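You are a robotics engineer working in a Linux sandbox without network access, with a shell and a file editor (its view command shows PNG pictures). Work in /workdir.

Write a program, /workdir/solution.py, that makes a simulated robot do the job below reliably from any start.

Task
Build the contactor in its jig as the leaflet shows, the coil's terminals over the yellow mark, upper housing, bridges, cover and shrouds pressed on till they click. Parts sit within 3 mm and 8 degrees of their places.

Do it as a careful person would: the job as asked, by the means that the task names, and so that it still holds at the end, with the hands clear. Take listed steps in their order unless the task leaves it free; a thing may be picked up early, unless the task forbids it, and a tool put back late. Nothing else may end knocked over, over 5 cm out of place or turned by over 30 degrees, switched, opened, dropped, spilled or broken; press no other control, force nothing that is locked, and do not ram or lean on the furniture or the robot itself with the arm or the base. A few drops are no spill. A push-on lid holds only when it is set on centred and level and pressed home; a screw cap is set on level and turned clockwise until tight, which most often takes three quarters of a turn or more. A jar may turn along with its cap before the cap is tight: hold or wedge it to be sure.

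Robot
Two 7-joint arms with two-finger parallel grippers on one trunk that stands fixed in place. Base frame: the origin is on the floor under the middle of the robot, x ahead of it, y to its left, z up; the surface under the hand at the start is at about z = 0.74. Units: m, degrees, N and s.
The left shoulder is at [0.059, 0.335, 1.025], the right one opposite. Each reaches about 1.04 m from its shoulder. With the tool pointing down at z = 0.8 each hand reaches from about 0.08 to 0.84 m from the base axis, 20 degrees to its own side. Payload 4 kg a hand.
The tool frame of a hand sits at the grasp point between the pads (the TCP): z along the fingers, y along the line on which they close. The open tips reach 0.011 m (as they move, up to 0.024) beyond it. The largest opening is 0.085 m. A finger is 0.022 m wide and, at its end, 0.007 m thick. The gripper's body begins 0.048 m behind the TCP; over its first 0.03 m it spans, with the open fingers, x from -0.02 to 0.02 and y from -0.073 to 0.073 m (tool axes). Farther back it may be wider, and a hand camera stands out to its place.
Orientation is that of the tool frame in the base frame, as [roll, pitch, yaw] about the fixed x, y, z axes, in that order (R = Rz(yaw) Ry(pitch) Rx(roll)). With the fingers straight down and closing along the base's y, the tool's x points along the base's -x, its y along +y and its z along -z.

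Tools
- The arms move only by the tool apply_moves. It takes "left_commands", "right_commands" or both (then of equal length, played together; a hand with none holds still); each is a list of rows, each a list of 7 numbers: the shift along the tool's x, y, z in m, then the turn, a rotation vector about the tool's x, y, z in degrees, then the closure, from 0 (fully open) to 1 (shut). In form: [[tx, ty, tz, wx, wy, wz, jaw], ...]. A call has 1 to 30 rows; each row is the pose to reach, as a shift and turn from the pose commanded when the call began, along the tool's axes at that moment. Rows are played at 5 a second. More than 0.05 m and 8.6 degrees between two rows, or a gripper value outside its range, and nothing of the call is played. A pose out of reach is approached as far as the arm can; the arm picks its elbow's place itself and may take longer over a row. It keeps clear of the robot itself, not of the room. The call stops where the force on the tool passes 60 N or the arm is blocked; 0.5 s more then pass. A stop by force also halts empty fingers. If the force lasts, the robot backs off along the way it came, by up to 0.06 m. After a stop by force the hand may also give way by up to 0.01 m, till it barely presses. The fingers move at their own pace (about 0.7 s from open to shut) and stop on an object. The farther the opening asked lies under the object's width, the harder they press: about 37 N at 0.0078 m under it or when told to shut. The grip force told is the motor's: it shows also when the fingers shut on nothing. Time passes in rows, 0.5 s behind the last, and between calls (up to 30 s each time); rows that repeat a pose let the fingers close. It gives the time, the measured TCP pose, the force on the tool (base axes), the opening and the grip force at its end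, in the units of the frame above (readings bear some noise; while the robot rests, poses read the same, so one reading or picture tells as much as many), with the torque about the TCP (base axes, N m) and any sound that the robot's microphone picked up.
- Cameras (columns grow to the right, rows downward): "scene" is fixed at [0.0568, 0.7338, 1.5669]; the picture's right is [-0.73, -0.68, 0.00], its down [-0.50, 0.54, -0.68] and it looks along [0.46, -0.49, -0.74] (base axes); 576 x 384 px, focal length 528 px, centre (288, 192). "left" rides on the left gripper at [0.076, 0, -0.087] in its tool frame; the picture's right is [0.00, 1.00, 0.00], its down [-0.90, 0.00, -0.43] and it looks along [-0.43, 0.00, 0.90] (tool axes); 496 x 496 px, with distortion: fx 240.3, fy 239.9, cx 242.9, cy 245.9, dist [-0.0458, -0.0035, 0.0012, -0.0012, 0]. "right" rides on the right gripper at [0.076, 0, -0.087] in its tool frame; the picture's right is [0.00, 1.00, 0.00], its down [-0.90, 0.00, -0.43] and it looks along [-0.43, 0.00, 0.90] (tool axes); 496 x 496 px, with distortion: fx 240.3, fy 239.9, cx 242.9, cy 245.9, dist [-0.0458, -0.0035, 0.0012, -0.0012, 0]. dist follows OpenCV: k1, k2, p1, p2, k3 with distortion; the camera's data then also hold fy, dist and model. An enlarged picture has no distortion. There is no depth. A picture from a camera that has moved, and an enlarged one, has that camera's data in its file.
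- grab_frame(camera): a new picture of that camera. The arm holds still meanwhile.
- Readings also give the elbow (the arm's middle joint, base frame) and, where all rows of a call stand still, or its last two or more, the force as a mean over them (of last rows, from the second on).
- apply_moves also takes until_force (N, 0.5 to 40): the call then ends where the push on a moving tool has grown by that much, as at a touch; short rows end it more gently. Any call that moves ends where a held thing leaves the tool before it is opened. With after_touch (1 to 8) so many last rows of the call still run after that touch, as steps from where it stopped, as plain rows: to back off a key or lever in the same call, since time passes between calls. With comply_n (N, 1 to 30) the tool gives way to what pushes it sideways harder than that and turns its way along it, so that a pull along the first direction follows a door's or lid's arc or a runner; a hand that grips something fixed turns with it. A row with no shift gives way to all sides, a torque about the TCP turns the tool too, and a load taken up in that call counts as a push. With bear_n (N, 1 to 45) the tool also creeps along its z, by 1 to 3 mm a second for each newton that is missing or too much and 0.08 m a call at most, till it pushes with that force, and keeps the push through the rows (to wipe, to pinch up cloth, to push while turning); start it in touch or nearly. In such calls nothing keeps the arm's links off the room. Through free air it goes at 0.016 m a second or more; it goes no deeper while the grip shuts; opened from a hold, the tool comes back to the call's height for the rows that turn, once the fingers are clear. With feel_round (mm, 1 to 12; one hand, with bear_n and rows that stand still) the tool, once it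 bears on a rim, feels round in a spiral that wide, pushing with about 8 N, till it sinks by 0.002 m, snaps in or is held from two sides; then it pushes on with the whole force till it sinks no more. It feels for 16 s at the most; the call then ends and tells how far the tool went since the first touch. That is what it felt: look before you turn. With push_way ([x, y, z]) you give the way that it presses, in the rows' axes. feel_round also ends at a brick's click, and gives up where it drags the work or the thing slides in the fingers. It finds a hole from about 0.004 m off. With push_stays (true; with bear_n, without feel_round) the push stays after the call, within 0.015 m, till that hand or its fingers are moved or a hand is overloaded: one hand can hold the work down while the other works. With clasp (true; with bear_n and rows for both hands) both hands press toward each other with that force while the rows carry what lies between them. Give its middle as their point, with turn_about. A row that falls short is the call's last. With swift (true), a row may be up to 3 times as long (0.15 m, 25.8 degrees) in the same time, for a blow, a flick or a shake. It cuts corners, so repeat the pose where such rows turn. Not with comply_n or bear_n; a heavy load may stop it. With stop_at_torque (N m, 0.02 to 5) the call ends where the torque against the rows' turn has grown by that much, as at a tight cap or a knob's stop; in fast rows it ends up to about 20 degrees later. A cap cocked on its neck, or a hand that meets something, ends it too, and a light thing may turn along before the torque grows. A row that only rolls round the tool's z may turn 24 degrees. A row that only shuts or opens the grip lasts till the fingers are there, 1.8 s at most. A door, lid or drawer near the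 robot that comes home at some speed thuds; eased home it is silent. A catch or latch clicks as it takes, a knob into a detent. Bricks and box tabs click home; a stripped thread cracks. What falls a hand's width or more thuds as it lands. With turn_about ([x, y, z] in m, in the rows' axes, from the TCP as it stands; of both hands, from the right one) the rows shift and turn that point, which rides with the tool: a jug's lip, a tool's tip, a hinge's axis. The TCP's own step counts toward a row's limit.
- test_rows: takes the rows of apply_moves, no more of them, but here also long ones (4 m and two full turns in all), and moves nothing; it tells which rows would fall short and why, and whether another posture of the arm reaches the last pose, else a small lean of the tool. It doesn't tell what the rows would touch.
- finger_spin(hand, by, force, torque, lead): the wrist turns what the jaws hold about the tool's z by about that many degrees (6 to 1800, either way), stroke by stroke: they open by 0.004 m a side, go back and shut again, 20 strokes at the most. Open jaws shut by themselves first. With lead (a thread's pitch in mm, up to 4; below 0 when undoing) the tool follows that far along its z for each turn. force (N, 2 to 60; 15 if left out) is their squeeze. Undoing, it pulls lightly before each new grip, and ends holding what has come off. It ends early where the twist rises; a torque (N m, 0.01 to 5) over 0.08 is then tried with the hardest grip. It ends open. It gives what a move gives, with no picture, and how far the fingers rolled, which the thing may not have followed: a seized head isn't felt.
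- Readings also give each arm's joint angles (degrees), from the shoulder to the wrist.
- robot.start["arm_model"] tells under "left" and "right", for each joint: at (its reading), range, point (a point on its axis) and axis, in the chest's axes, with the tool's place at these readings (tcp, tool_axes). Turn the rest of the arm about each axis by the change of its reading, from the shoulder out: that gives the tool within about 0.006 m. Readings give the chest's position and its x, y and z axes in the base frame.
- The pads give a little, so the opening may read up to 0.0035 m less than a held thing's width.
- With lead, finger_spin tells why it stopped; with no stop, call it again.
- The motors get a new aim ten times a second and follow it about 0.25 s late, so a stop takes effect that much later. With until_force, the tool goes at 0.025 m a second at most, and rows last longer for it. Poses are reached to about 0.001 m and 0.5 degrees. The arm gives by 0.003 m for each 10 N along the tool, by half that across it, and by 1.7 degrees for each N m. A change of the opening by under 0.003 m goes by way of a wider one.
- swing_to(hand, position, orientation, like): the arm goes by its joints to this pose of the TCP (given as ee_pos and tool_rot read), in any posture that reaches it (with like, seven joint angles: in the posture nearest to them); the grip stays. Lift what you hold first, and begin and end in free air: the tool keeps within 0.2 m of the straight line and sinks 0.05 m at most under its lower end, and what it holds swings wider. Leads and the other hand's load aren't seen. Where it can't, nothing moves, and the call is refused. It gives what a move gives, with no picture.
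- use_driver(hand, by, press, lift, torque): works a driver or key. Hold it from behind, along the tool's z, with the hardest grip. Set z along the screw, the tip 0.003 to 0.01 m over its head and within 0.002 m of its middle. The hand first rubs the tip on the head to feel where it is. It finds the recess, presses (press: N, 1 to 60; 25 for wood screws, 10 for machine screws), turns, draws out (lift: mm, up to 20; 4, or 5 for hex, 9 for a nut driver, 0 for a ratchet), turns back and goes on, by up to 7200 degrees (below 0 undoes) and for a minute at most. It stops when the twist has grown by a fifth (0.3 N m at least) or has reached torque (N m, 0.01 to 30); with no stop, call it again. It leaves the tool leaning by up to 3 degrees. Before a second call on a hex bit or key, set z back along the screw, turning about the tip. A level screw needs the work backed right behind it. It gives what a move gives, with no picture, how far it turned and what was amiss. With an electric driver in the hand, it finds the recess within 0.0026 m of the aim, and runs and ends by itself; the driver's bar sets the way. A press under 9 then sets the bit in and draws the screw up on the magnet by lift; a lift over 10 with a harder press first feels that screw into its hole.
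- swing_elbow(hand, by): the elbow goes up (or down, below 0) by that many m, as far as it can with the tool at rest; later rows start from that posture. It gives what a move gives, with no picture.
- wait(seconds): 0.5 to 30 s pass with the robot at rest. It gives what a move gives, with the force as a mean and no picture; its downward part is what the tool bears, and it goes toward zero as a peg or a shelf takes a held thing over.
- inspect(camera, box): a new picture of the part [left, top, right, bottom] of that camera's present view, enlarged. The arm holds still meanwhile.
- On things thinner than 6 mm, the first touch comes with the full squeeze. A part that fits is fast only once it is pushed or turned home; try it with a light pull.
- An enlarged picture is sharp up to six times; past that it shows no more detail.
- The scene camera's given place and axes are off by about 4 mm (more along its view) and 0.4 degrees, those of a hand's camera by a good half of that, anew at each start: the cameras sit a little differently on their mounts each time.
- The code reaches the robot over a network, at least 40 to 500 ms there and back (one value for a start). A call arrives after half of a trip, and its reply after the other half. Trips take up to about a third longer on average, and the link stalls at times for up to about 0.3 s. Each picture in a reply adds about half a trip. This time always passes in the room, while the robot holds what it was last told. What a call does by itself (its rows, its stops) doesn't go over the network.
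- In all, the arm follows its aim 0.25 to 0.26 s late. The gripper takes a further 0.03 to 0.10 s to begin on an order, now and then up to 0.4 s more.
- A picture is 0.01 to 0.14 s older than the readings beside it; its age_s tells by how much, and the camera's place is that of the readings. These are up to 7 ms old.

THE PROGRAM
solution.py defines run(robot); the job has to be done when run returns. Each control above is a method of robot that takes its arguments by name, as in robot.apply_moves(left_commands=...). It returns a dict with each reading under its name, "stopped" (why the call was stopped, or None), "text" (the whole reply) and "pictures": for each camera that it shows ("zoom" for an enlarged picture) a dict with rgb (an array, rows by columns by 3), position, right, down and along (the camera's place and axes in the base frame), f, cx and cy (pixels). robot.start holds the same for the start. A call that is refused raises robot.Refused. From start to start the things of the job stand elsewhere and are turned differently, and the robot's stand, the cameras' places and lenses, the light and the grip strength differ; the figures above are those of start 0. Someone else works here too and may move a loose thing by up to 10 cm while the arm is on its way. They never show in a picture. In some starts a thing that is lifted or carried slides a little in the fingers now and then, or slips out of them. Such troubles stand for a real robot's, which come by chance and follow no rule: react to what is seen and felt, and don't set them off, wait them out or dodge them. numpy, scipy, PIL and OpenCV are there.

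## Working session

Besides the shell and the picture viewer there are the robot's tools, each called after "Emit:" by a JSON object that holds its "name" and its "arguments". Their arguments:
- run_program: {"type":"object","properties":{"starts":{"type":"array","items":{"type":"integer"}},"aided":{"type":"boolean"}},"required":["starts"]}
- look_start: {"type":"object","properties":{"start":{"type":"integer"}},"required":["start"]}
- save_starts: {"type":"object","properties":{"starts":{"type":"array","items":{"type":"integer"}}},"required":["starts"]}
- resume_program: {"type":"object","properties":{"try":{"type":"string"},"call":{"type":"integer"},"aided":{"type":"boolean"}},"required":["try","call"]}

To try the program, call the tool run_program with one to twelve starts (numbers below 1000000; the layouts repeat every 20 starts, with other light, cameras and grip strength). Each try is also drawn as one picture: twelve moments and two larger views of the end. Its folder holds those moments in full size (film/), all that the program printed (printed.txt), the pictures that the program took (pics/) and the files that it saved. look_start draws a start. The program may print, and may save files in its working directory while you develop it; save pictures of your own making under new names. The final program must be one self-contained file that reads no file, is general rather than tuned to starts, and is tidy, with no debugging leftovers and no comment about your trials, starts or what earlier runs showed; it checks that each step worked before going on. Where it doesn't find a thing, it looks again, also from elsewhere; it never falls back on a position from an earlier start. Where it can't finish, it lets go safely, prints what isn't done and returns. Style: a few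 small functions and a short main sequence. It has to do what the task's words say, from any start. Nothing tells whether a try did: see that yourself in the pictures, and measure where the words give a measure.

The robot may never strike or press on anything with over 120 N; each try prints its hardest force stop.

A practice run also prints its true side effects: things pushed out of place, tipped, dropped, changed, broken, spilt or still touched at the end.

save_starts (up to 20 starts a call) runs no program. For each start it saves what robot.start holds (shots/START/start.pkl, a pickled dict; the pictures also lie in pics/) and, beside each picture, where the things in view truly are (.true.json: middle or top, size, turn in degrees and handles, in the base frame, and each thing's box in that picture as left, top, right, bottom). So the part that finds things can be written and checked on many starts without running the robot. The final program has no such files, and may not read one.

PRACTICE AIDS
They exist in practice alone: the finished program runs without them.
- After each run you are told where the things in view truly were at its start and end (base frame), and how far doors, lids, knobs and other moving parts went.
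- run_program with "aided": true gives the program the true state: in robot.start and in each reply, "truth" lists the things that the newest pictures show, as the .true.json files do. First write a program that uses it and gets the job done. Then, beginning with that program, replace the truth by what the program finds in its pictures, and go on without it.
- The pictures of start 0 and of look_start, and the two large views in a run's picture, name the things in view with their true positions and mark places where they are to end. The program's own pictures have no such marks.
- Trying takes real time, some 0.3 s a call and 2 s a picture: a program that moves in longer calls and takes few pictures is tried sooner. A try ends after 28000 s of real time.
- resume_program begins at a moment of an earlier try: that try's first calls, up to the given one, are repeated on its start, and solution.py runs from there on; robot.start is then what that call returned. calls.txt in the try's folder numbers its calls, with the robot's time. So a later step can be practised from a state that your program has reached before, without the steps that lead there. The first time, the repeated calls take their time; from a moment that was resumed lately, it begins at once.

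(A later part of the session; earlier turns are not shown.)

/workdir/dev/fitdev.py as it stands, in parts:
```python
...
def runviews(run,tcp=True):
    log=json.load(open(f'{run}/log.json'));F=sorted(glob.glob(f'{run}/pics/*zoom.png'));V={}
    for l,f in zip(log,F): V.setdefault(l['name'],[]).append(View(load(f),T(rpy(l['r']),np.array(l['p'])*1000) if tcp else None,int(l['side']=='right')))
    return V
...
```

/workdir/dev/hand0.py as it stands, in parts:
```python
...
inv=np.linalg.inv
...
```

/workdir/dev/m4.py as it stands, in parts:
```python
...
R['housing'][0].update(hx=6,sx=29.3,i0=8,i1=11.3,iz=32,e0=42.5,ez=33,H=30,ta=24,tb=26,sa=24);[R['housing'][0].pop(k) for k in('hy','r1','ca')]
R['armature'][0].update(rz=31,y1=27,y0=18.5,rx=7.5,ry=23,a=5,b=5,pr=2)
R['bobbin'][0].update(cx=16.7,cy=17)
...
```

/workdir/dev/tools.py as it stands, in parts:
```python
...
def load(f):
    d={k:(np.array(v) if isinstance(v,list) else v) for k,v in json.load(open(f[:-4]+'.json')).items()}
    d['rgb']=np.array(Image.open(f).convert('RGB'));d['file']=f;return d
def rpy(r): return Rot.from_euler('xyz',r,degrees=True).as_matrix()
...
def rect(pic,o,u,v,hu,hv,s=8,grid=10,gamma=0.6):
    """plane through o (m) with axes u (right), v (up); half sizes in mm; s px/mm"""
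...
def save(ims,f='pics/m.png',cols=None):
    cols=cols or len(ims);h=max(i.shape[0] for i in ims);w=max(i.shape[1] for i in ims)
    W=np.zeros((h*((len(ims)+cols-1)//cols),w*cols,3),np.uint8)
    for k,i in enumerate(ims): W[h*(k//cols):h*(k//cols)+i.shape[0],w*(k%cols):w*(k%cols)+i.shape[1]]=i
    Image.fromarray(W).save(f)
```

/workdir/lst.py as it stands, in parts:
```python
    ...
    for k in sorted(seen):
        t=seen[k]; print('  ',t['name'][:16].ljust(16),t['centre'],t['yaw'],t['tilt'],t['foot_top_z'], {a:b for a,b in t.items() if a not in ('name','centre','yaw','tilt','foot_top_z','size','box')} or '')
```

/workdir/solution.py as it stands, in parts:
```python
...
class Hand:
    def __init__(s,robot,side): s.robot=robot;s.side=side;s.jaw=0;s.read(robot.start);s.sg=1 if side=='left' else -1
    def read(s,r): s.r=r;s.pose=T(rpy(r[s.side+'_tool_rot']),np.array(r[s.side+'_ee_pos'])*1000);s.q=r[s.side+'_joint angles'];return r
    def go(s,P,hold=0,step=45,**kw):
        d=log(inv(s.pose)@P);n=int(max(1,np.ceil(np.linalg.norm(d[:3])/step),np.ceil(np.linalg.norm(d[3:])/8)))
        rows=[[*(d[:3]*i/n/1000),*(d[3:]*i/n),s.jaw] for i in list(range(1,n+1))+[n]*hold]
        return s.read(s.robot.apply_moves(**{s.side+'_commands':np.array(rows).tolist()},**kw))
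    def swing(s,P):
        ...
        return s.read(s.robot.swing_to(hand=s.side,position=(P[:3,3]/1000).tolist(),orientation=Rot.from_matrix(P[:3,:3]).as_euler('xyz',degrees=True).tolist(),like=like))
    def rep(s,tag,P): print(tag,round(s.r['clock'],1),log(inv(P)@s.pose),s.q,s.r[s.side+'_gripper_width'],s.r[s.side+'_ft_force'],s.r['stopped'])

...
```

View /workdir/pics/m.png

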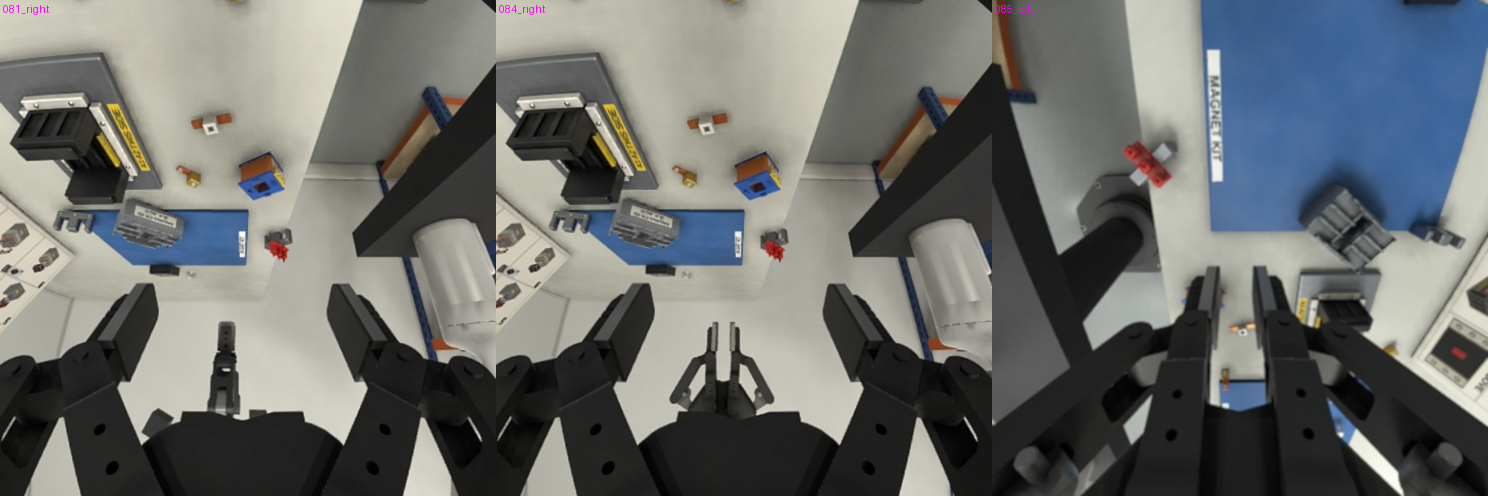

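```bash
cd /workdir/dev; python3 - <<'E'
from tools import *
import pickle
ims=[]
for s,h in ((5,'right'),(6,'left'),(18,'right')):
    d=pickle.load(open(f'../shots/{s}/start.pkl','rb'));R=rpy(d[h+'_tool_rot']);p=np.array(d[h+'_ee_pos'])
    ims.append(rect(d['pictures']['scene'],p-R[:,2]*.1,R[:,0],-R[:,2],130,130,2,grid=20))
p=load('../runs/007_start0/pics/084_right.png');L=np.array(json.load(open('../runs/007_start0/L270.json')))
ims.append(cv2.resize(p['rgb'][310:420,170:280],(520,520),interpolation=cv2.INTER_CUBIC))
save(ims,'../pics/m.png')
E
```

```text
(no output)
```

View /workdir/pics/m.png

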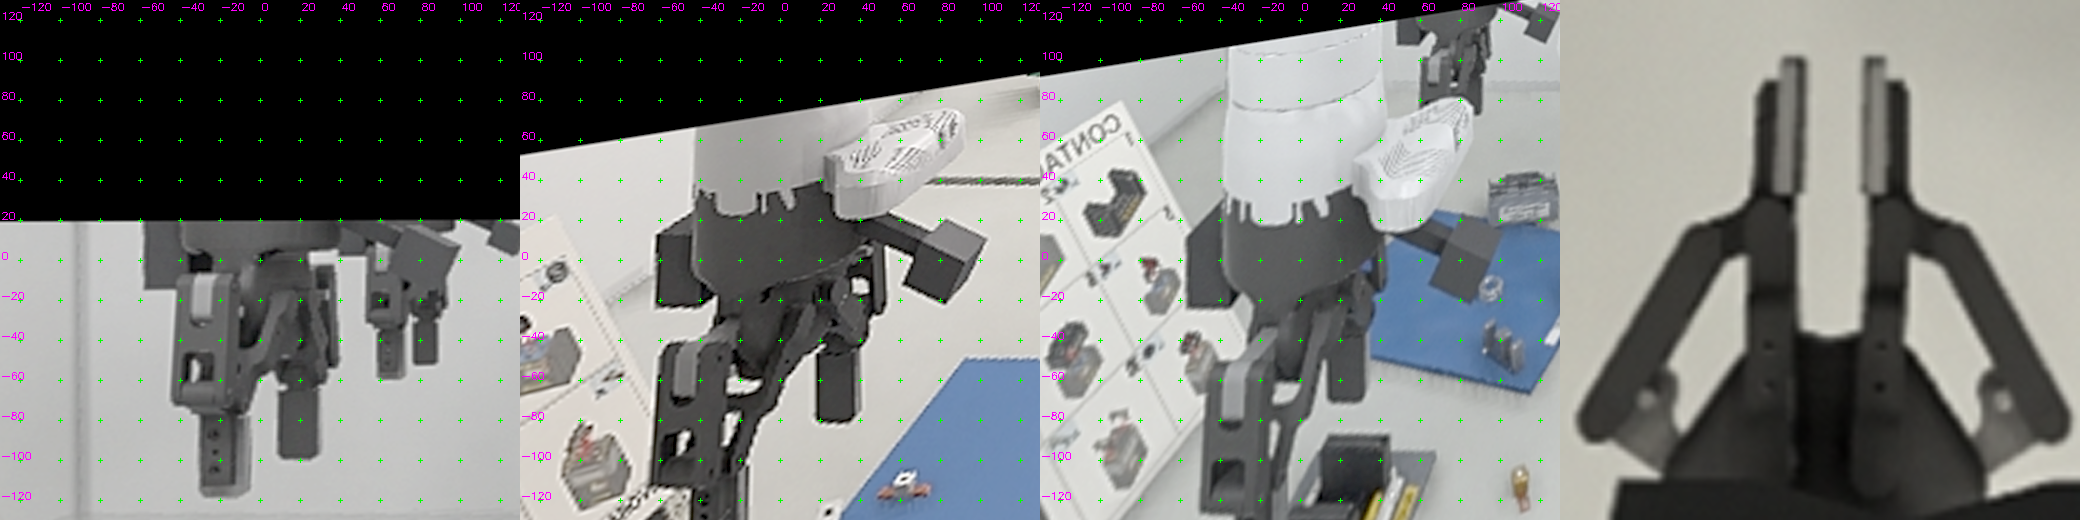

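```bash
cd /workdir; mkdir -p src; cat > src/a_geom.py <<'E'
"""Build the contactor CK-25 in its jig, in the leaflet's order.

Every part is a model made of boxes, whose edges and colours are matched to the hand cameras' pictures.
Lengths are in mm and angles in degrees; a pose is a 4x4 matrix, in the base frame unless it says otherwise.
"""
from itertools import product

import cv2
import numpy as np
from numpy.linalg import inv, norm
from scipy.spatial.transform import Rotation

TABLE = 740.0
UP = np.array([0.0, 0.0, 1.0])


class Trouble(Exception):
    """A step that could not be done."""


# ------------------------------------------------------------------ geometry

def frame(x=0, y=0, z=0, yaw=0, pitch=0, roll=0):
    pose = np.eye(4)
    pose[:3, :3] = Rotation.from_euler("xyz", [roll, pitch, yaw], degrees=True).as_matrix()
    pose[:3, 3] = x, y, z
    return pose


def twist(v):
    """The pose with the shift v[:3] and the rotation vector v[3:]."""
    pose = np.eye(4)
    pose[:3, :3] = cv2.Rodrigues(np.radians(np.array(v[3:], float)))[0]
    pose[:3, 3] = v[:3]
    return pose


def between(a, b):
    """Shift and rotation vector that lead from pose a to pose b, in a's axes."""
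    step = inv(a) @ b
    return np.r_[step[:3, 3], Rotation.from_matrix(step[:3, :3]).as_rotvec(degrees=True)]


def carry(pose, points):
    return np.asarray(points, float) @ np.swapaxes(pose[..., :3, :3], -1, -2) + pose[..., None, :3, 3]


def put(pose, position):
    return np.vstack([np.c_[pose[:3, :3], position], pose[3]])


def shifted(pose, shift):
    return put(pose, pose[:3, 3] + shift)


def unit(v):
    return v / (norm(v, axis=-1, keepdims=True) + 1e-12)


def angle(a, b):
    return np.degrees(np.arccos(np.clip(unit(a) @ unit(b), -1, 1)))


def turning(a, b):
    """Rotation vector of the least turn that takes direction a to direction b."""
    return unit(np.cross(a, b)) * angle(a, b)


def wrap(degrees):
    return (degrees + 180) % 360 - 180


def bearing(v):
    return np.degrees(np.arctan2(v[1], v[0]))


def tool(heading, lean=(0, 0, 0)):
    """A tool that points down with its camera toward the heading, then leant by a rotation vector."""
    return twist([0, 0, 0, *lean]) @ frame(yaw=heading, roll=180)


def lattice(box, step):
    """Points that fill a box (x0, x1, y0, y1, z0, z1), its corners included."""
    axes = [np.linspace(lo, hi, int(np.ceil((hi - lo) / step)) + 1) for lo, hi in np.reshape(box, (3, 2))]
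    return np.stack(np.meshgrid(*axes, indexing="ij"), -1).reshape(-1, 3)


def depth_in(points, boxes):
    """How deep each point lies in the boxes; below zero, how far it is outside."""
    p = points[:, None]
    return np.minimum(p - boxes[..., 0], boxes[..., 1] - p).min(2).max(1)


def hidden(points, eye, boxes):
    """Whether a box lies between each point and the eye."""
    ray = unit(eye - points)[:, None, :, None] + 1e-9
    t = (boxes + [0.05, -0.05] - points[:, None, :, None]) / ray
    return (np.maximum(t.min(3).max(2), 0) < t.max(3).min(2)).any(1)


E
cat > src/b_shapes.py <<'E'
# ------------------------------------------------------------------ models

def both(box):
    """A box and its mirror images in x and y."""
    x0, x1, y0, y1, z0, z1 = box
    return sorted({(*x, *y, z0, z1) for x in ((x0, x1), (-x1, -x0)) for y in ((y0, y1), (-y1, -y0))})


def poles(box):
    """A box at each of the three poles."""
    x0, x1, y0, y1, z0, z1 = box
    return [(x0, x1, y0 + y, y1 + y, z0, z1) for y in (-17, 0, 17)]


def box_edges(box, step):
    """Points along a box's edges, each with the edge's direction."""
    for axis in np.flatnonzero(box[:, 1] > box[:, 0]):
        count = max(1, round((box[axis, 1] - box[axis, 0]) / step))
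        spans = [np.unique(span) for span in box]
        spans[axis] = np.linspace(*box[axis], 2 * count + 1)[1::2]
        for point in product(*spans):
            yield (*point, *np.eye(3)[axis])


def ring_edges(x, y, z, radius, step):
    for a in np.linspace(0, 2 * np.pi, max(10, round(2 * np.pi * radius / step)), endpoint=False):
        yield x + radius * np.cos(a), y + radius * np.sin(a), z, -np.sin(a), np.cos(a), 0


def box_faces(box, step):
    """Points just above a box's faces."""
    for axis, side in product(range(3), range(2)):
        spans = [np.linspace(lo, hi, 2 * max(1, round((hi - lo) / step)) + 1)[1::2] for lo, hi in box]
        spans[axis] = [box[axis, side] + 0.2 * side - 0.1]
        yield from product(*spans)


class Shape:
    """Solid boxes by colour, flat marks by colour and level rings (x, y, z, radius); z = 0 is its foot."""

    def __init__(self, solids, marks=None, rings=(), step=1.5, turns=2):
        self.turns = turns
        painted = [(colour, np.reshape(box, (3, 2)).astype(float))
                   for group in (solids, marks or {}) for colour, boxes in group.items() for box in boxes]
        self.boxes = np.array([box for _, box in painted if np.ptp(box, axis=1).all()])
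        self.bounds = np.c_[self.boxes[..., 0].min(0), self.boxes[..., 1].max(0)]
        self.middle = self.bounds.mean(1)
        self.radius = norm(np.ptp(self.bounds, axis=1)) / 2
        self.corners = np.vstack([lattice(box, np.inf if False else 1e3) for box in self.boxes])
        edges = np.array([e for _, box in painted for e in box_edges(box, step)])
        across = [np.roll(edges[:, 3:], k, 1) * 0.05 for k in (1, 2)]
        filled = sum(depth_in(edges[:, :3] + a * across[0] + b * across[1], self.boxes) > 0
                     for a, b in product((-1, 1), repeat=2))
        edges = np.array([*edges[np.isin(filled, (0, 1, 3))], *(e for r in rings for e in ring_edges(*r, step))])
        self.edges, self.along = edges[:, :3], edges[:, 3:]


JIG = Shape({"steel": [(-79, 79, -54.4, 54.4, -10, 0)],
             "white": both((-44.1, 44.1, 28.5, 37.7, 0, 5.9)) + both((44.5, 53.5, -28.2, 28.2, 0, 5.9))},
            {"yellow": [(-42.1, 42.1, -52.1, -42.1, 0.1, 0.1)]}, step=2.5, turns=1)
E
echo
```

```text
(no output)
```

```bash
cd /workdir; cat > src/b_shapes.py <<'E'
# ------------------------------------------------------------------ models

def both(box):
    """A box and its mirror images in x and y."""
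    x0, x1, y0, y1, z0, z1 = box
    return sorted({(*x, *y, z0, z1) for x in ((x0, x1), (-x1, -x0)) for y in ((y0, y1), (-y1, -y0))})


def poles(box):
    """A box at each of the three poles."""
    x0, x1, y0, y1, z0, z1 = box
    return [(x0, x1, y0 + y, y1 + y, z0, z1) for y in (-17, 0, 17)]


def spaced(low, high, step):
    return np.linspace(low, high, 2 * max(1, round((high - low) / step)) + 1)[1::2]


def box_edges(box, step):
    """Points along a box's edges, each with the edge's direction."""
    for axis in np.flatnonzero(box[:, 1] > box[:, 0]):
        spans = [np.unique(span) for span in box]
        spans[axis] = spaced(*box[axis], step)
        yield from ((*point, *np.eye(3)[axis]) for point in product(*spans))


def ring_edges(x, y, z, radius, step):
    for a in spaced(0, 2 * np.pi, min(0.6, step / radius)):
        yield x + radius * np.cos(a), y + radius * np.sin(a), z, -np.sin(a), np.cos(a), 0


def box_faces(box, step):
    """Points just outside a box's faces."""
    for axis, side in product(range(3), range(2)):
        spans = [spaced(*span, step) for span in box]
        spans[axis] = [box[axis, side] + 0.2 * side - 0.1]
        yield from product(*spans)


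class Shape:
    """Solid boxes and flat marks by colour, and level rings (x, y, z, radius). Its foot is at z = 0."""

    def __init__(self, solids, marks=None, rings=(), step=1.5, turns=2, hull=None):
        self.turns = turns
        painted = [(colour, np.reshape(box, (3, 2)).astype(float))
                   for group in (solids, marks or {}) for colour, boxes in group.items() for box in boxes]
        self.boxes = np.array([box for _, box in painted if np.ptp(box, axis=1).all()] or [np.zeros((3, 2))])
        self.hull = self.boxes if hull is None else np.reshape(hull, (-1, 3, 2)).astype(float)
        self.corners = np.vstack([lattice(box, 1e4) for box in self.hull])
        self.middle = (self.corners.min(0) + self.corners.max(0)) / 2
        self.radius = norm(self.corners - self.middle, axis=1).max()
        edges = np.reshape([e for _, box in painted for e in box_edges(box, step)], (-1, 6))
        a, b = (np.roll(edges[:, 3:], k, 1) * 0.05 for k in (1, 2))
        filled = sum(depth_in(edges[:, :3] + d, self.boxes) > 0 for d in (a + b, a - b, b - a, -a - b))
        edges = np.array([*edges[np.isin(filled, (0, 1, 3))], *(e for r in rings for e in ring_edges(*r, step))])
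        self.edges, self.along = edges[:, :3], edges[:, 3:]


STAND = {"steel": [(-79, 79, -54.4, 54.4, -10, 0)],
         "white": both((-44.1, 44.1, 28.5, 37.7, 0, 5.9)) + both((44.5, 53.5, -28.2, 28.2, 0, 5.9))}
LOWER = {"black": [(-43.9, 43.9, -27.8, 27.8, 0, 4)] + both((27, 43.9, -27.8, 27.8, 0, 45.6))
         + both((27, 39.6, -24, 24, 45.6, 49.3)) + both((-27, 27, 8.8, 11, 0, 8.8))
         + both((-27, 27, 24.5, 27.8, 0, 13.6))}
SHAPES = {
    "base": Shape({**STAND, **LOWER}, {"yellow": [(-42.1, 42.1, -52.1, -42.1, 0.1, 0.1),
                                                  (-20.2, 20.2, -27.8, -24.5, 13.7, 13.7)]}, step=2.5, turns=1),
    "core": Shape({"steel": [(-25.8, 25.8, -6.7, 6.7, 0, 9.1), (-6.7, 6.7, -6.7, 6.7, 9, 29.5)]
                   + both((19.2, 25.8, -6.7, 6.7, 9, 29.5))}),
    "bobbin": Shape({"blue": [(-17.9, 17.9, -21, 21, 0, 3)] + both((7.7, 17.9, -7.7, 7.7, 26.8, 29.8))
                     + both((-17.9, 17.9, 7.7, 21, 26.8, 29.8)) + both((13.6, 16.9, -3.8, 3.8, 29.8, 31.9))
                     + both((-3.8, 3.8, 13.6, 16.9, 29.8, 31.9)),
                     "copper": [(-17.2, 17.2, -16.9, 16.9, 3, 26.8)],
                     "yellow": [(-13.2, 13.2, -23.1, -16.9, 19.6, 28.4)]}, turns=1),
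    "spring": Shape({}, rings=[(0, 0, 11.2, 12.4), (0, 0, 11.2, 10.9), (0, 0, 0.8, 12.4), (0, 0, 0.8, 10.9)],
                    turns=12, hull=[(-12.4, 12.4, -5, 5, 0, 12), (-5, 5, -12.4, 12.4, 0, 12), (-9, 9, -9, 9, 0, 12)]),
    "armature": Shape({"steel": [(-25.6, 25.6, -6.5, 6.5, 18, 26.6), (-6.5, 6.5, -6.5, 6.5, 0.3, 18.1)]
                       + both((19.6, 25.6, -6.5, 6.5, 0.3, 18.1)),
                       "red": [(-8, 8, -22.4, 22.4, 26.6, 31.6)] + poles((-4.5, 4.5, -4.8, 4.8, 31.6, 45.3))
                       + poles((-1.6, 1.6, -1.6, 1.6, 45.3, 52.3))}),
    "housing": Shape({"steel": both((5.8, 44, -24.3, 24.3, 0, 30.6)) + both((-44, 44, 24.3, 28, 0, 30.6))
                      + both((7.3, 44, 7, 10, 30.6, 35.8)) + both((-29.5, 29.5, 24.3, 28, 30.6, 37.2))
                      + both((-22.4, 22.4, 23.8, 25.4, 37.2, 41.2)) + both((41.4, 44, 24.3, 28, 30.6, 35.9))
                      + both((8.1, 11.3, -24.3, 24.3, 30.6, 33.4)) + both((42.7, 44, -24.3, 24.3, 30.6, 33.4))},
                     {"white": both((-31.2, 31.2, 28.1, 28.1, 6, 22.3))}, step=2.5),
    "contact": Shape({"brass": [(-6.8, 6.8, -5.9, 5.9, 0, 14.4)], "copper": [(6.8, 23.2, -4.3, 4.3, 0, 2.4)]},
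                     {"black": [(-6.9, -6.9, -3.9, 3.9, 3.7, 10.6)]},
                     rings=[(0, 0, 14.6, 2.6), (19.2, 0, 3.9, 3.1)], step=1, turns=1),
    "bridge": Shape({"white": both((2.6, 6, -2.6, 2.6, 0, 13.2)) + both((-6, 6, 2.6, 6, 0, 13.2)),
                     "copper": both((6, 19.5, -4.3, 4.3, 1.4, 3.6))}, step=1),
    "cover": Shape({"black": [(-26.3, 26.3, -27.8, 27.8, 0, 21.8)]},
                   {"red": [(-5.1, 5.1, -8.1, 8.1, 21.9, 21.9)],
                    "black": poles((18.2, 22, -5, 5, 21.9, 21.9)) + poles((-22, -18.2, -5, 5, 21.9, 21.9))}),
    "shroud": Shape({"white": [(-8, 8, -27.9, 27.9, 18.4, 22.7)] + both((-5, 5, 25, 27.3, 0, 18.4))},
                    rings=[(0, y, 22.8, 3.3) for y in (-17, 0, 17)]),
}


E
cat > src/d_hand.py <<'E'
# ------------------------------------------------------------------ hands

MOUNT = frame(76, 0, -86.5, yaw=90, roll=-25.49)
FULL = 85.0


def tip_reach(opening):
    """How far the fingertips reach beyond the TCP."""
    return np.sqrt(57.15 ** 2 - (opening / 2 - 5.2) ** 2) - 32.8


def hand_points(opening):
    """Points that outline a hand, in the tool's axes; all but the fingertips with room to spare."""
    y, z = opening / 2, tip_reach(opening)
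    finger = np.vstack([lattice((-11, 11, y, y + 7, z - 7, z), 2.4), lattice((-11, 11, y, y + 14, z - 38, z - 8), 6),
                        lattice((-21, 21, 0, min(y + 36, 76), -45, z - 38), 12)])
    body = [(-24, 24, -77, 77, -90, -43), (-66, 50, -48, 48, -210, -76), (50, 107, -22, 22, -125, -75),
            (30, 88, -50, 50, -170, -118)]
    return np.vstack([finger, finger * [1, -1, 1], *(lattice(box, 20) for box in body)])


def clearance(points, things):
    """The least distance of the points from the table and from things, given as (shape, pose)."""
    least = points[:, 2].min() - TABLE
    for shape, pose in things:
        local = carry(inv(pose), points)
        local = local[norm(local - shape.middle, axis=1) < shape.radius + 30]
        if len(local):
            least = min(least, -depth_in(local, shape.hull).max())
    return least


class Hand:
    """One arm with its gripper and camera."""

    def __init__(self, robot, side):
        self.robot, self.side = robot, side
        self.sign = 1 if side == "left" else -1
        self.shoulder = np.array([60, 335 * self.sign, 1025])
        self.mount = MOUNT.copy()
        self.opening = FULL
        self.load = np.zeros((0, 3))
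        self.read(robot.start)

    def read(self, reply):
        roll, pitch, yaw = reply[self.side + "_tool_rot"]
        self.pose = frame(*np.multiply(reply[self.side + "_ee_pos"], 1000), yaw, pitch, roll)
        self.width = reply[self.side + "_gripper_width"] * 1000
        self.force = np.array(reply[self.side + "_ft_force"])
        self.joints = reply[self.side + "_joint angles"]
        return reply

    def wrist(self, pose):
        return pose[:3, 3] - 309.5 * pose[:3, 2] - self.shoulder

    def posture(self, pose):
        """Stretch of the arm, bend of the wrist and turn of the last joint at a pose, with the elbow up."""
        wrist = self.wrist(pose)
        stretch = norm(wrist)
        drop = np.degrees(np.arccos(np.clip((stretch ** 2 + 314.3 ** 2 - 420.8 ** 2) / (628.6 * stretch), -1, 1)))
        forearm = twist([0, 0, 0, *unit(np.cross(UP, wrist)) * drop])[:3, :3] @ unit(wrist)
        return stretch, angle(forearm, pose[:3, 2]), bearing(forearm @ pose[:3, :3])

    def strain(self, pose):
        """A cost for poses near the arm's limits; infinite beyond them."""
        stretch, bend, turn = self.posture(pose)
        if not (255 < stretch < 726 and 18 < bend < 110 and abs(turn) < 160):
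            return np.inf
        return max(0, stretch - 700) / 4 + max(0, abs(turn) - 110) / 3 + max(0, 35 - bend) / 2

    def play(self, poses, **options):
        """Play the poses as rows, with the present opening."""
        for first in range(0, len(poses), 30):
            rows = [[*(between(self.pose, pose) / [1000, 1000, 1000, 1, 1, 1]).tolist(), 1 - self.opening / FULL]
                    for pose in poses[first:first + 30]]
            reply = self.read(self.robot.apply_moves(**{self.side + "_commands": rows}, **options))
            if reply["stopped"]:
                break
        return reply

    def slide(self, goal, step=30, **options):
        """Go straight to a pose near by."""
        way = between(self.pose, goal)
        count = int(max(norm(way[:3]) / step, norm(way[3:]) / 7)) + 1
        return self.play([self.pose @ twist(way * k / count) for k in range(1, count + 1)], **options)

    def settle(self, goal, within=0.4):
        """Correct the pose in damped steps, since the joints stick and overshoot."""
        for _ in range(8):
            way = between(self.pose, goal)
            if norm((goal - self.pose)[:2, 3]) < within and norm(way[:3]) < 1.5 and norm(way[3:]) < 0.6:
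                break
            self.slide(self.pose @ twist(way * (0.9 if norm(way[:3]) > 2.5 else 0.45)))

    def set_opening(self, opening):
        self.opening = float(np.clip(opening, 0, FULL))
        return self.play([self.pose])

    def heading_and_lean(self, pose, turn):
        """A pose's heading, unwrapped to suit the last joint's turn, and its lean."""
        lean = turning(-UP, pose[:3, 2])
        middle = bearing(self.wrist(pose)) + turn
        return np.r_[middle + wrap(bearing((twist([0, 0, 0, *-lean]) @ pose)[:3, 0]) - middle), lean]

    def within_reach(self, pose):
        """The pose, drawn in or out till the arm reaches it."""
        wrist = self.wrist(pose)
        level = np.sqrt(max(np.clip(norm(wrist), 255, 728) ** 2 - wrist[2] ** 2, 1))
        return shifted(pose, np.r_[unit(wrist[:2]) * level - wrist[:2], 0])

    def route(self, goal, height, bow):
        """Poses up to a height, across in a bow toward the robot, and down to the goal."""
        a, b = self.pose[:3, 3], goal[:3, 3]
        turn_a = self.heading_and_lean(self.pose, -self.sign * self.joints[6])
        turn_b = self.heading_and_lean(goal, self.posture(goal)[2])
        corners = [np.r_[a, turn_a], np.r_[a[:2], max(height, a[2]), turn_a],
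                   np.r_[(a[:2] + b[:2]) / 2 - [bow, 0], max(height, (a[2] + b[2]) / 2), (turn_a + turn_b) / 2],
                   np.r_[b[:2], max(height, b[2]), turn_b], np.r_[b, turn_b]]
        poses = []
        for p, q in zip(corners, corners[1:]):
            count = int(np.ceil(max(norm((q - p)[:3]) / 32, (abs(q - p)[3] + norm((q - p)[4:])) / 7)))
            poses += [self.within_reach(put(tool(v[3], v[4:]), v[:3])) for v in np.linspace(p, q, count + 1)[1:]]
        return poses or [goal]

    def travel(self, goal, things):
        """Go to a pose by the lowest route that keeps the hand and its load clear of the things."""
        points = np.vstack([hand_points(max(self.opening, self.width))[::3], self.load])
        lowest = min(self.pose[2, 3], goal[2, 3])
        options = sorted(product(range(0, 280, 25), (0, 70, 140)), key=lambda option: option[0] + option[1] / 2)
        for rise, bow in options:
            poses = self.route(goal, lowest + rise, bow)
            gaps = [min(norm((pose - end)[:2, 3]) for end in (self.pose, goal)) for pose in poses]
            if all(clearance(carry(pose, points), things) > min(18, gap) for pose, gap in zip(poses, gaps) if gap > 3):
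                break
        else:
            raise Trouble("no free way for the %s hand" % self.side)
        stopped = self.play(poses + poses[-1:])["stopped"]
        if abs(wrap(self.joints[2])) > 35:
            self.read(self.robot.swing_elbow(hand=self.side, by=0.3))
        if stopped or norm(between(self.pose, goal)) > 8:
            raise Trouble("the %s hand did not get there (%s)" % (self.side, stopped))

    def park(self, things):
        self.travel(put(tool(self.sign * 30), (330, self.sign * 540, 990)), things)

    def picture(self, box):
        """An enlarged picture of a box of the camera's view."""
        box = [int(np.clip(edge, 0, 496)) for edge in box]
        return View(self, self.robot.inspect(camera=self.side, box=box)["pictures"]["zoom"])

    def picture_of(self, point, radius):
        """An enlarged picture of a ball around a point."""
        camera = self.robot.start["pictures"][self.side]
        x, y, z = carry(inv(self.pose @ self.mount), [point])[0]
        spread = 1 + camera["dist"][0] * (x * x + y * y) / z ** 2
        u, v = camera["cx"] + camera["f"] * spread * x / z, camera["cy"] + camera["f"] * spread * y / z
        half = max(42, camera["f"] * radius * norm([x, y, z]) / z ** 2)
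        return self.picture([u - half, v - half, u + half, v + half])

    def vantage(self, point, spots, things, leans=(0, 12, 24), headings=range(0, 360, 20)):
        """The handiest tool poses, all turned alike, that have the point at the given spots of the tool frame."""
        outward = unit(np.cross(point - self.shoulder, UP))
        now = self.heading_and_lean(self.pose, -self.sign * self.joints[6])[0]
        options = []
        for heading, lean in product(headings, {*leans, *np.negative(leans)}):
            turned = tool(heading, outward * lean)
            poses = [put(turned, point - turned[:3, :3] @ spot) for spot in spots]
            swing = abs(self.heading_and_lean(poses[0], self.posture(poses[0])[2])[0] - now)
            options.append((max(map(self.strain, poses)) + abs(lean) + swing / 15, poses))
        for cost, poses in sorted(options, key=lambda option: option[0]):
            if cost < np.inf and all(clearance(carry(pose, hand_points(FULL)), things) > 15 for pose in poses):
                return poses
        return None


E
cat > dev/collect.py <<'E'
import json,time
class View:
    def __init__(s,hand,pic):
        LOG.append(dict(tag=TAG[0],side=hand.side,tool=hand.pose.tolist(),pos=pic['position'].tolist()))
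LOG=[];TAG=[0];TRUE={}
NAME={'magnet core':'core','blue bobbin':'bobbin','return spring':'spring','red armature':'armature','fixed contact':'contact','upper housing':'housing','contact bridge':'bridge','arc cover':'cover','terminal shroud':'shroud','lower housing':'base'}
def run(robot):
    insp=robot.inspect
    def inspect(**k):
        r=insp(**k)
        for t in r.get('truth',[]): TRUE[(t['name'],tuple(t['centre']))]=t
        return r
    robot.inspect=inspect
    H=[Hand(robot,'left'),Hand(robot,'right')]
    try:
        for h in H: h.park([])
        for h in H:
            TAG[0]='survey'
            for i,y in enumerate((525,315,105)):
                for x in (360,560,760)[::1 if i%2==0 else -1]:
                    P=np.array([x,y*h.sign,TABLE])
                    v=h.vantage(P,[np.array([52,0,290.])],[],headings=range(-60,61,20));h.travel(v[0],[]);h.picture_of(P,135)
            TAG[0]='wide';h.picture([0,0,496,496])
            h.park([])
        things=[]
        for (n,c),t in TRUE.items():
            if n in NAME:
                sh=SHAPES[NAME[n]];things.append((sh,put(frame(yaw=t['yaw']),[c[0]*1000,c[1]*1000,t['foot_top_z'][0]*1000]),NAME[n],np.array(c)*1000))
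        jig=[t for t in things if t[2]=='base'][0]
        obst=[t[:2] for t in things]+[(Shape({'white':[(-400,400,0,300,0,300)]},step=100),frame(jig[3][0]+150,jig[3][1],TABLE,yaw=-90,roll=-29))]
        for h in H:
            TAG[0]='cal'
            for turn,lean,spot in ((0,15,(20,0,130)),(-90,0,(-10,0,120)),(90,0,(20,0,120)),(90,20,(70,20,130))):
                az=bearing(jig[3]-h.shoulder)
                v=h.vantage(jig[3],[np.array(spot,float)],obst,leans=(lean,lean+8,lean+16),headings=[az+turn,az+turn+15,az+turn-15])
                if v is None: print('no cal view',h.side,turn);continue
                h.travel(v[0],obst);h.picture_of(jig[3],85)
            for sh,ps,n,c in sorted(things,key=lambda t:t[3][1]*h.sign):
                if n=='base' or (c[1]>0)!=(h.sign>0): continue
                TAG[0]=[n,c.tolist()];k=1+max(0,sh.radius-35)/60
                v=h.vantage(c,[np.array([15,65,85*k]),np.array([70,-60,90*k])],obst)
                if v is None: print('no view',n,c);continue
                for p in v: h.travel(p,obst);h.picture_of(c,sh.radius+18)
            h.park(obst)
    finally:
        json.dump(dict(log=LOG,true=list(TRUE.values())),open('log.json','w'))
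E
cat src/a_geom.py src/b_shapes.py src/d_hand.py dev/collect.py > solution.py; python3 -c "
from solution import *
print(MOUNT.round(4),len(hand_points(20)),{k:len(s.edges) for k,s in SHAPES.items()})"
```

```text
[[  0.      -0.9027  -0.4304  76.    ]
 [  1.       0.       0.       0.    ]
 [  0.      -0.4304   0.9027 -86.5   ]
 [  0.       0.       0.       1.    ]] 1432 {'base': 1934, 'core': 402, 'bobbin': 947, 'spring': 196, 'armature': 914, 'housing': 1396, 'contact': 316, 'bridge': 440, 'cover': 504, 'shroud': 414}
```

Emit:
{"name": "run_program", "arguments": {"starts": [1,5], "aided": true}}

```text
start 1: the program crashed; ended at 92 s after 48 calls; force stops 0; side effects: none; picture: runs/008_start1/film.png
truly, at the start (base frame, m): magnet core middle [0.332, -0.007, 0.755], turned -111.0 degrees; blue bobbin middle [0.489, 0.099, 0.761], turned -61.0 degrees; return spring middle [0.353, 0.19, 0.754], turned 161.0 degrees; red armature middle [0.301, 0.326, 0.77], turned -159.0 degrees; fixed contact middle [0.388, -0.117, 0.747], turned -165.0 degrees; fixed contact middle [0.532, -0.383, 0.755], turned 177.0 degrees; fixed contact middle [0.373, -0.034, 0.747], turned 92.0 degrees; fixed contact middle [0.369, 0.055, 0.747], turned 171.0 degrees; fixed contact middle [0.303, -0.113, 0.747], turned 12.0 degrees; fixed contact middle [0.546, -0.135, 0.746], turned -125.0 degrees; upper housing middle [0.542, 0.192, 0.768], turned -92.0 degrees; contact bridge middle [0.312, -0.415, 0.751], turned 54.0 degrees; contact bridge middle [0.278, -0.31, 0.747], turned -7.0 degrees; contact bridge middle [0.287, -0.364, 0.747], turned 61.0 degrees; arc cover middle [0.75, 0.255, 0.751], turned 152.0 degrees; terminal shroud middle [0.338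, -0.166, 0.755], turned 83.0 degrees
truly, at the end (base frame, m): magnet core middle [0.332, -0.007, 0.755], turned -111.0 degrees; blue bobbin middle [0.489, 0.099, 0.761], turned -61.0 degrees; return spring middle [0.353, 0.19, 0.754], turned 161.0 degrees; red armature middle [0.301, 0.326, 0.77], turned -159.0 degrees; fixed contact middle [0.388, -0.117, 0.747], turned -165.0 degrees; fixed contact middle [0.532, -0.383, 0.755], turned 177.0 degrees; fixed contact middle [0.373, -0.034, 0.747], turned 92.0 degrees; fixed contact middle [0.369, 0.055, 0.747], turned 171.0 degrees; fixed contact middle [0.303, -0.113, 0.747], turned 12.0 degrees; fixed contact middle [0.546, -0.135, 0.746], turned -125.0 degrees; upper housing middle [0.542, 0.192, 0.768], turned -92.0 degrees; contact bridge middle [0.312, -0.415, 0.751], turned 54.0 degrees; contact bridge middle [0.278, -0.31, 0.747], turned -7.0 degrees; contact bridge middle [0.287, -0.364, 0.747], turned 61.0 degrees; arc cover middle [0.75, 0.255, 0.751], turned 152.0 degrees; terminal shroud middle [0.338, -0.166, 0.755], turned 83.0 degrees
Traceback (most recent call last):
  File "solution.py", line 401, in run
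    jig=[t for t in things if t[2]=='base'][0]
        ~~~~~~~~~~~~~~~~~~~~~~~~~~~~~~~~~~~^^^
IndexError: list index out of range

start 5: the program crashed; ended at 89 s after 45 calls; force stops 0; side effects: none; picture: runs/008_start5/film.png
truly, at the start (base frame, m): magnet core middle [0.687, 0.152, 0.763], turned 165.0 degrees; blue bobbin middle [0.446, 0.006, 0.756], turned 52.0 degrees; return spring middle [0.603, 0.231, 0.754], turned 104.0 degrees; red armature middle [0.463, 0.36, 0.774], turned 59.0 degrees; fixed contact middle [0.588, -0.344, 0.755], turned -150.0 degrees; fixed contact middle [0.447, -0.072, 0.747], turned 72.0 degrees; fixed contact middle [0.483, -0.321, 0.755], turned 157.0 degrees; fixed contact middle [0.42, 0.078, 0.747], turned -3.0 degrees; fixed contact middle [0.704, -0.196, 0.749], turned 22.0 degrees; fixed contact middle [0.385, -0.441, 0.747], turned -70.0 degrees; upper housing middle [0.713, 0.059, 0.76], turned 104.0 degrees; contact bridge middle [0.46, 0.088, 0.747], turned 98.0 degrees; contact bridge middle [0.61, -0.218, 0.755], turned 109.0 degrees; contact bridge middle [0.635, -0.155, 0.751], turned -91.0 degrees; arc cover middle [0.687, 0.28, 0.759], turned 125.0 degrees; terminal shroud middle [0.673, -0.247, 0.759], turned 101.0 degrees
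truly, at the end (base frame, m): magnet core middle [0.687, 0.152, 0.763], turned 165.0 degrees; blue bobbin middle [0.446, 0.006, 0.756], turned 52.0 degrees; return spring middle [0.603, 0.231, 0.754], turned 104.0 degrees; red armature middle [0.463, 0.36, 0.774], turned 59.0 degrees; fixed contact middle [0.588, -0.344, 0.755], turned -150.0 degrees; fixed contact middle [0.447, -0.072, 0.747], turned 72.0 degrees; fixed contact middle [0.483, -0.321, 0.755], turned 157.0 degrees; fixed contact middle [0.42, 0.078, 0.747], turned -3.0 degrees; fixed contact middle [0.704, -0.196, 0.749], turned 22.0 degrees; fixed contact middle [0.385, -0.441, 0.747], turned -70.0 degrees; upper housing middle [0.713, 0.059, 0.76], turned 104.0 degrees; contact bridge middle [0.46, 0.088, 0.747], turned 98.0 degrees; contact bridge middle [0.61, -0.218, 0.755], turned 109.0 degrees; contact bridge middle [0.635, -0.155, 0.751], turned -91.0 degrees; arc cover middle [0.687, 0.28, 0.759], turned 125.0 degrees; terminal shroud middle [0.673, -0.247, 0.759], turned 101.0 degrees
Traceback (most recent call last):
  File "solution.py", line 401, in run
    jig=[t for t in things if t[2]=='base'][0]
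        ~~~~~~~~~~~~~~~~~~~~~~~~~~~~~~~~~~~^^^
IndexError: list index out of range
```

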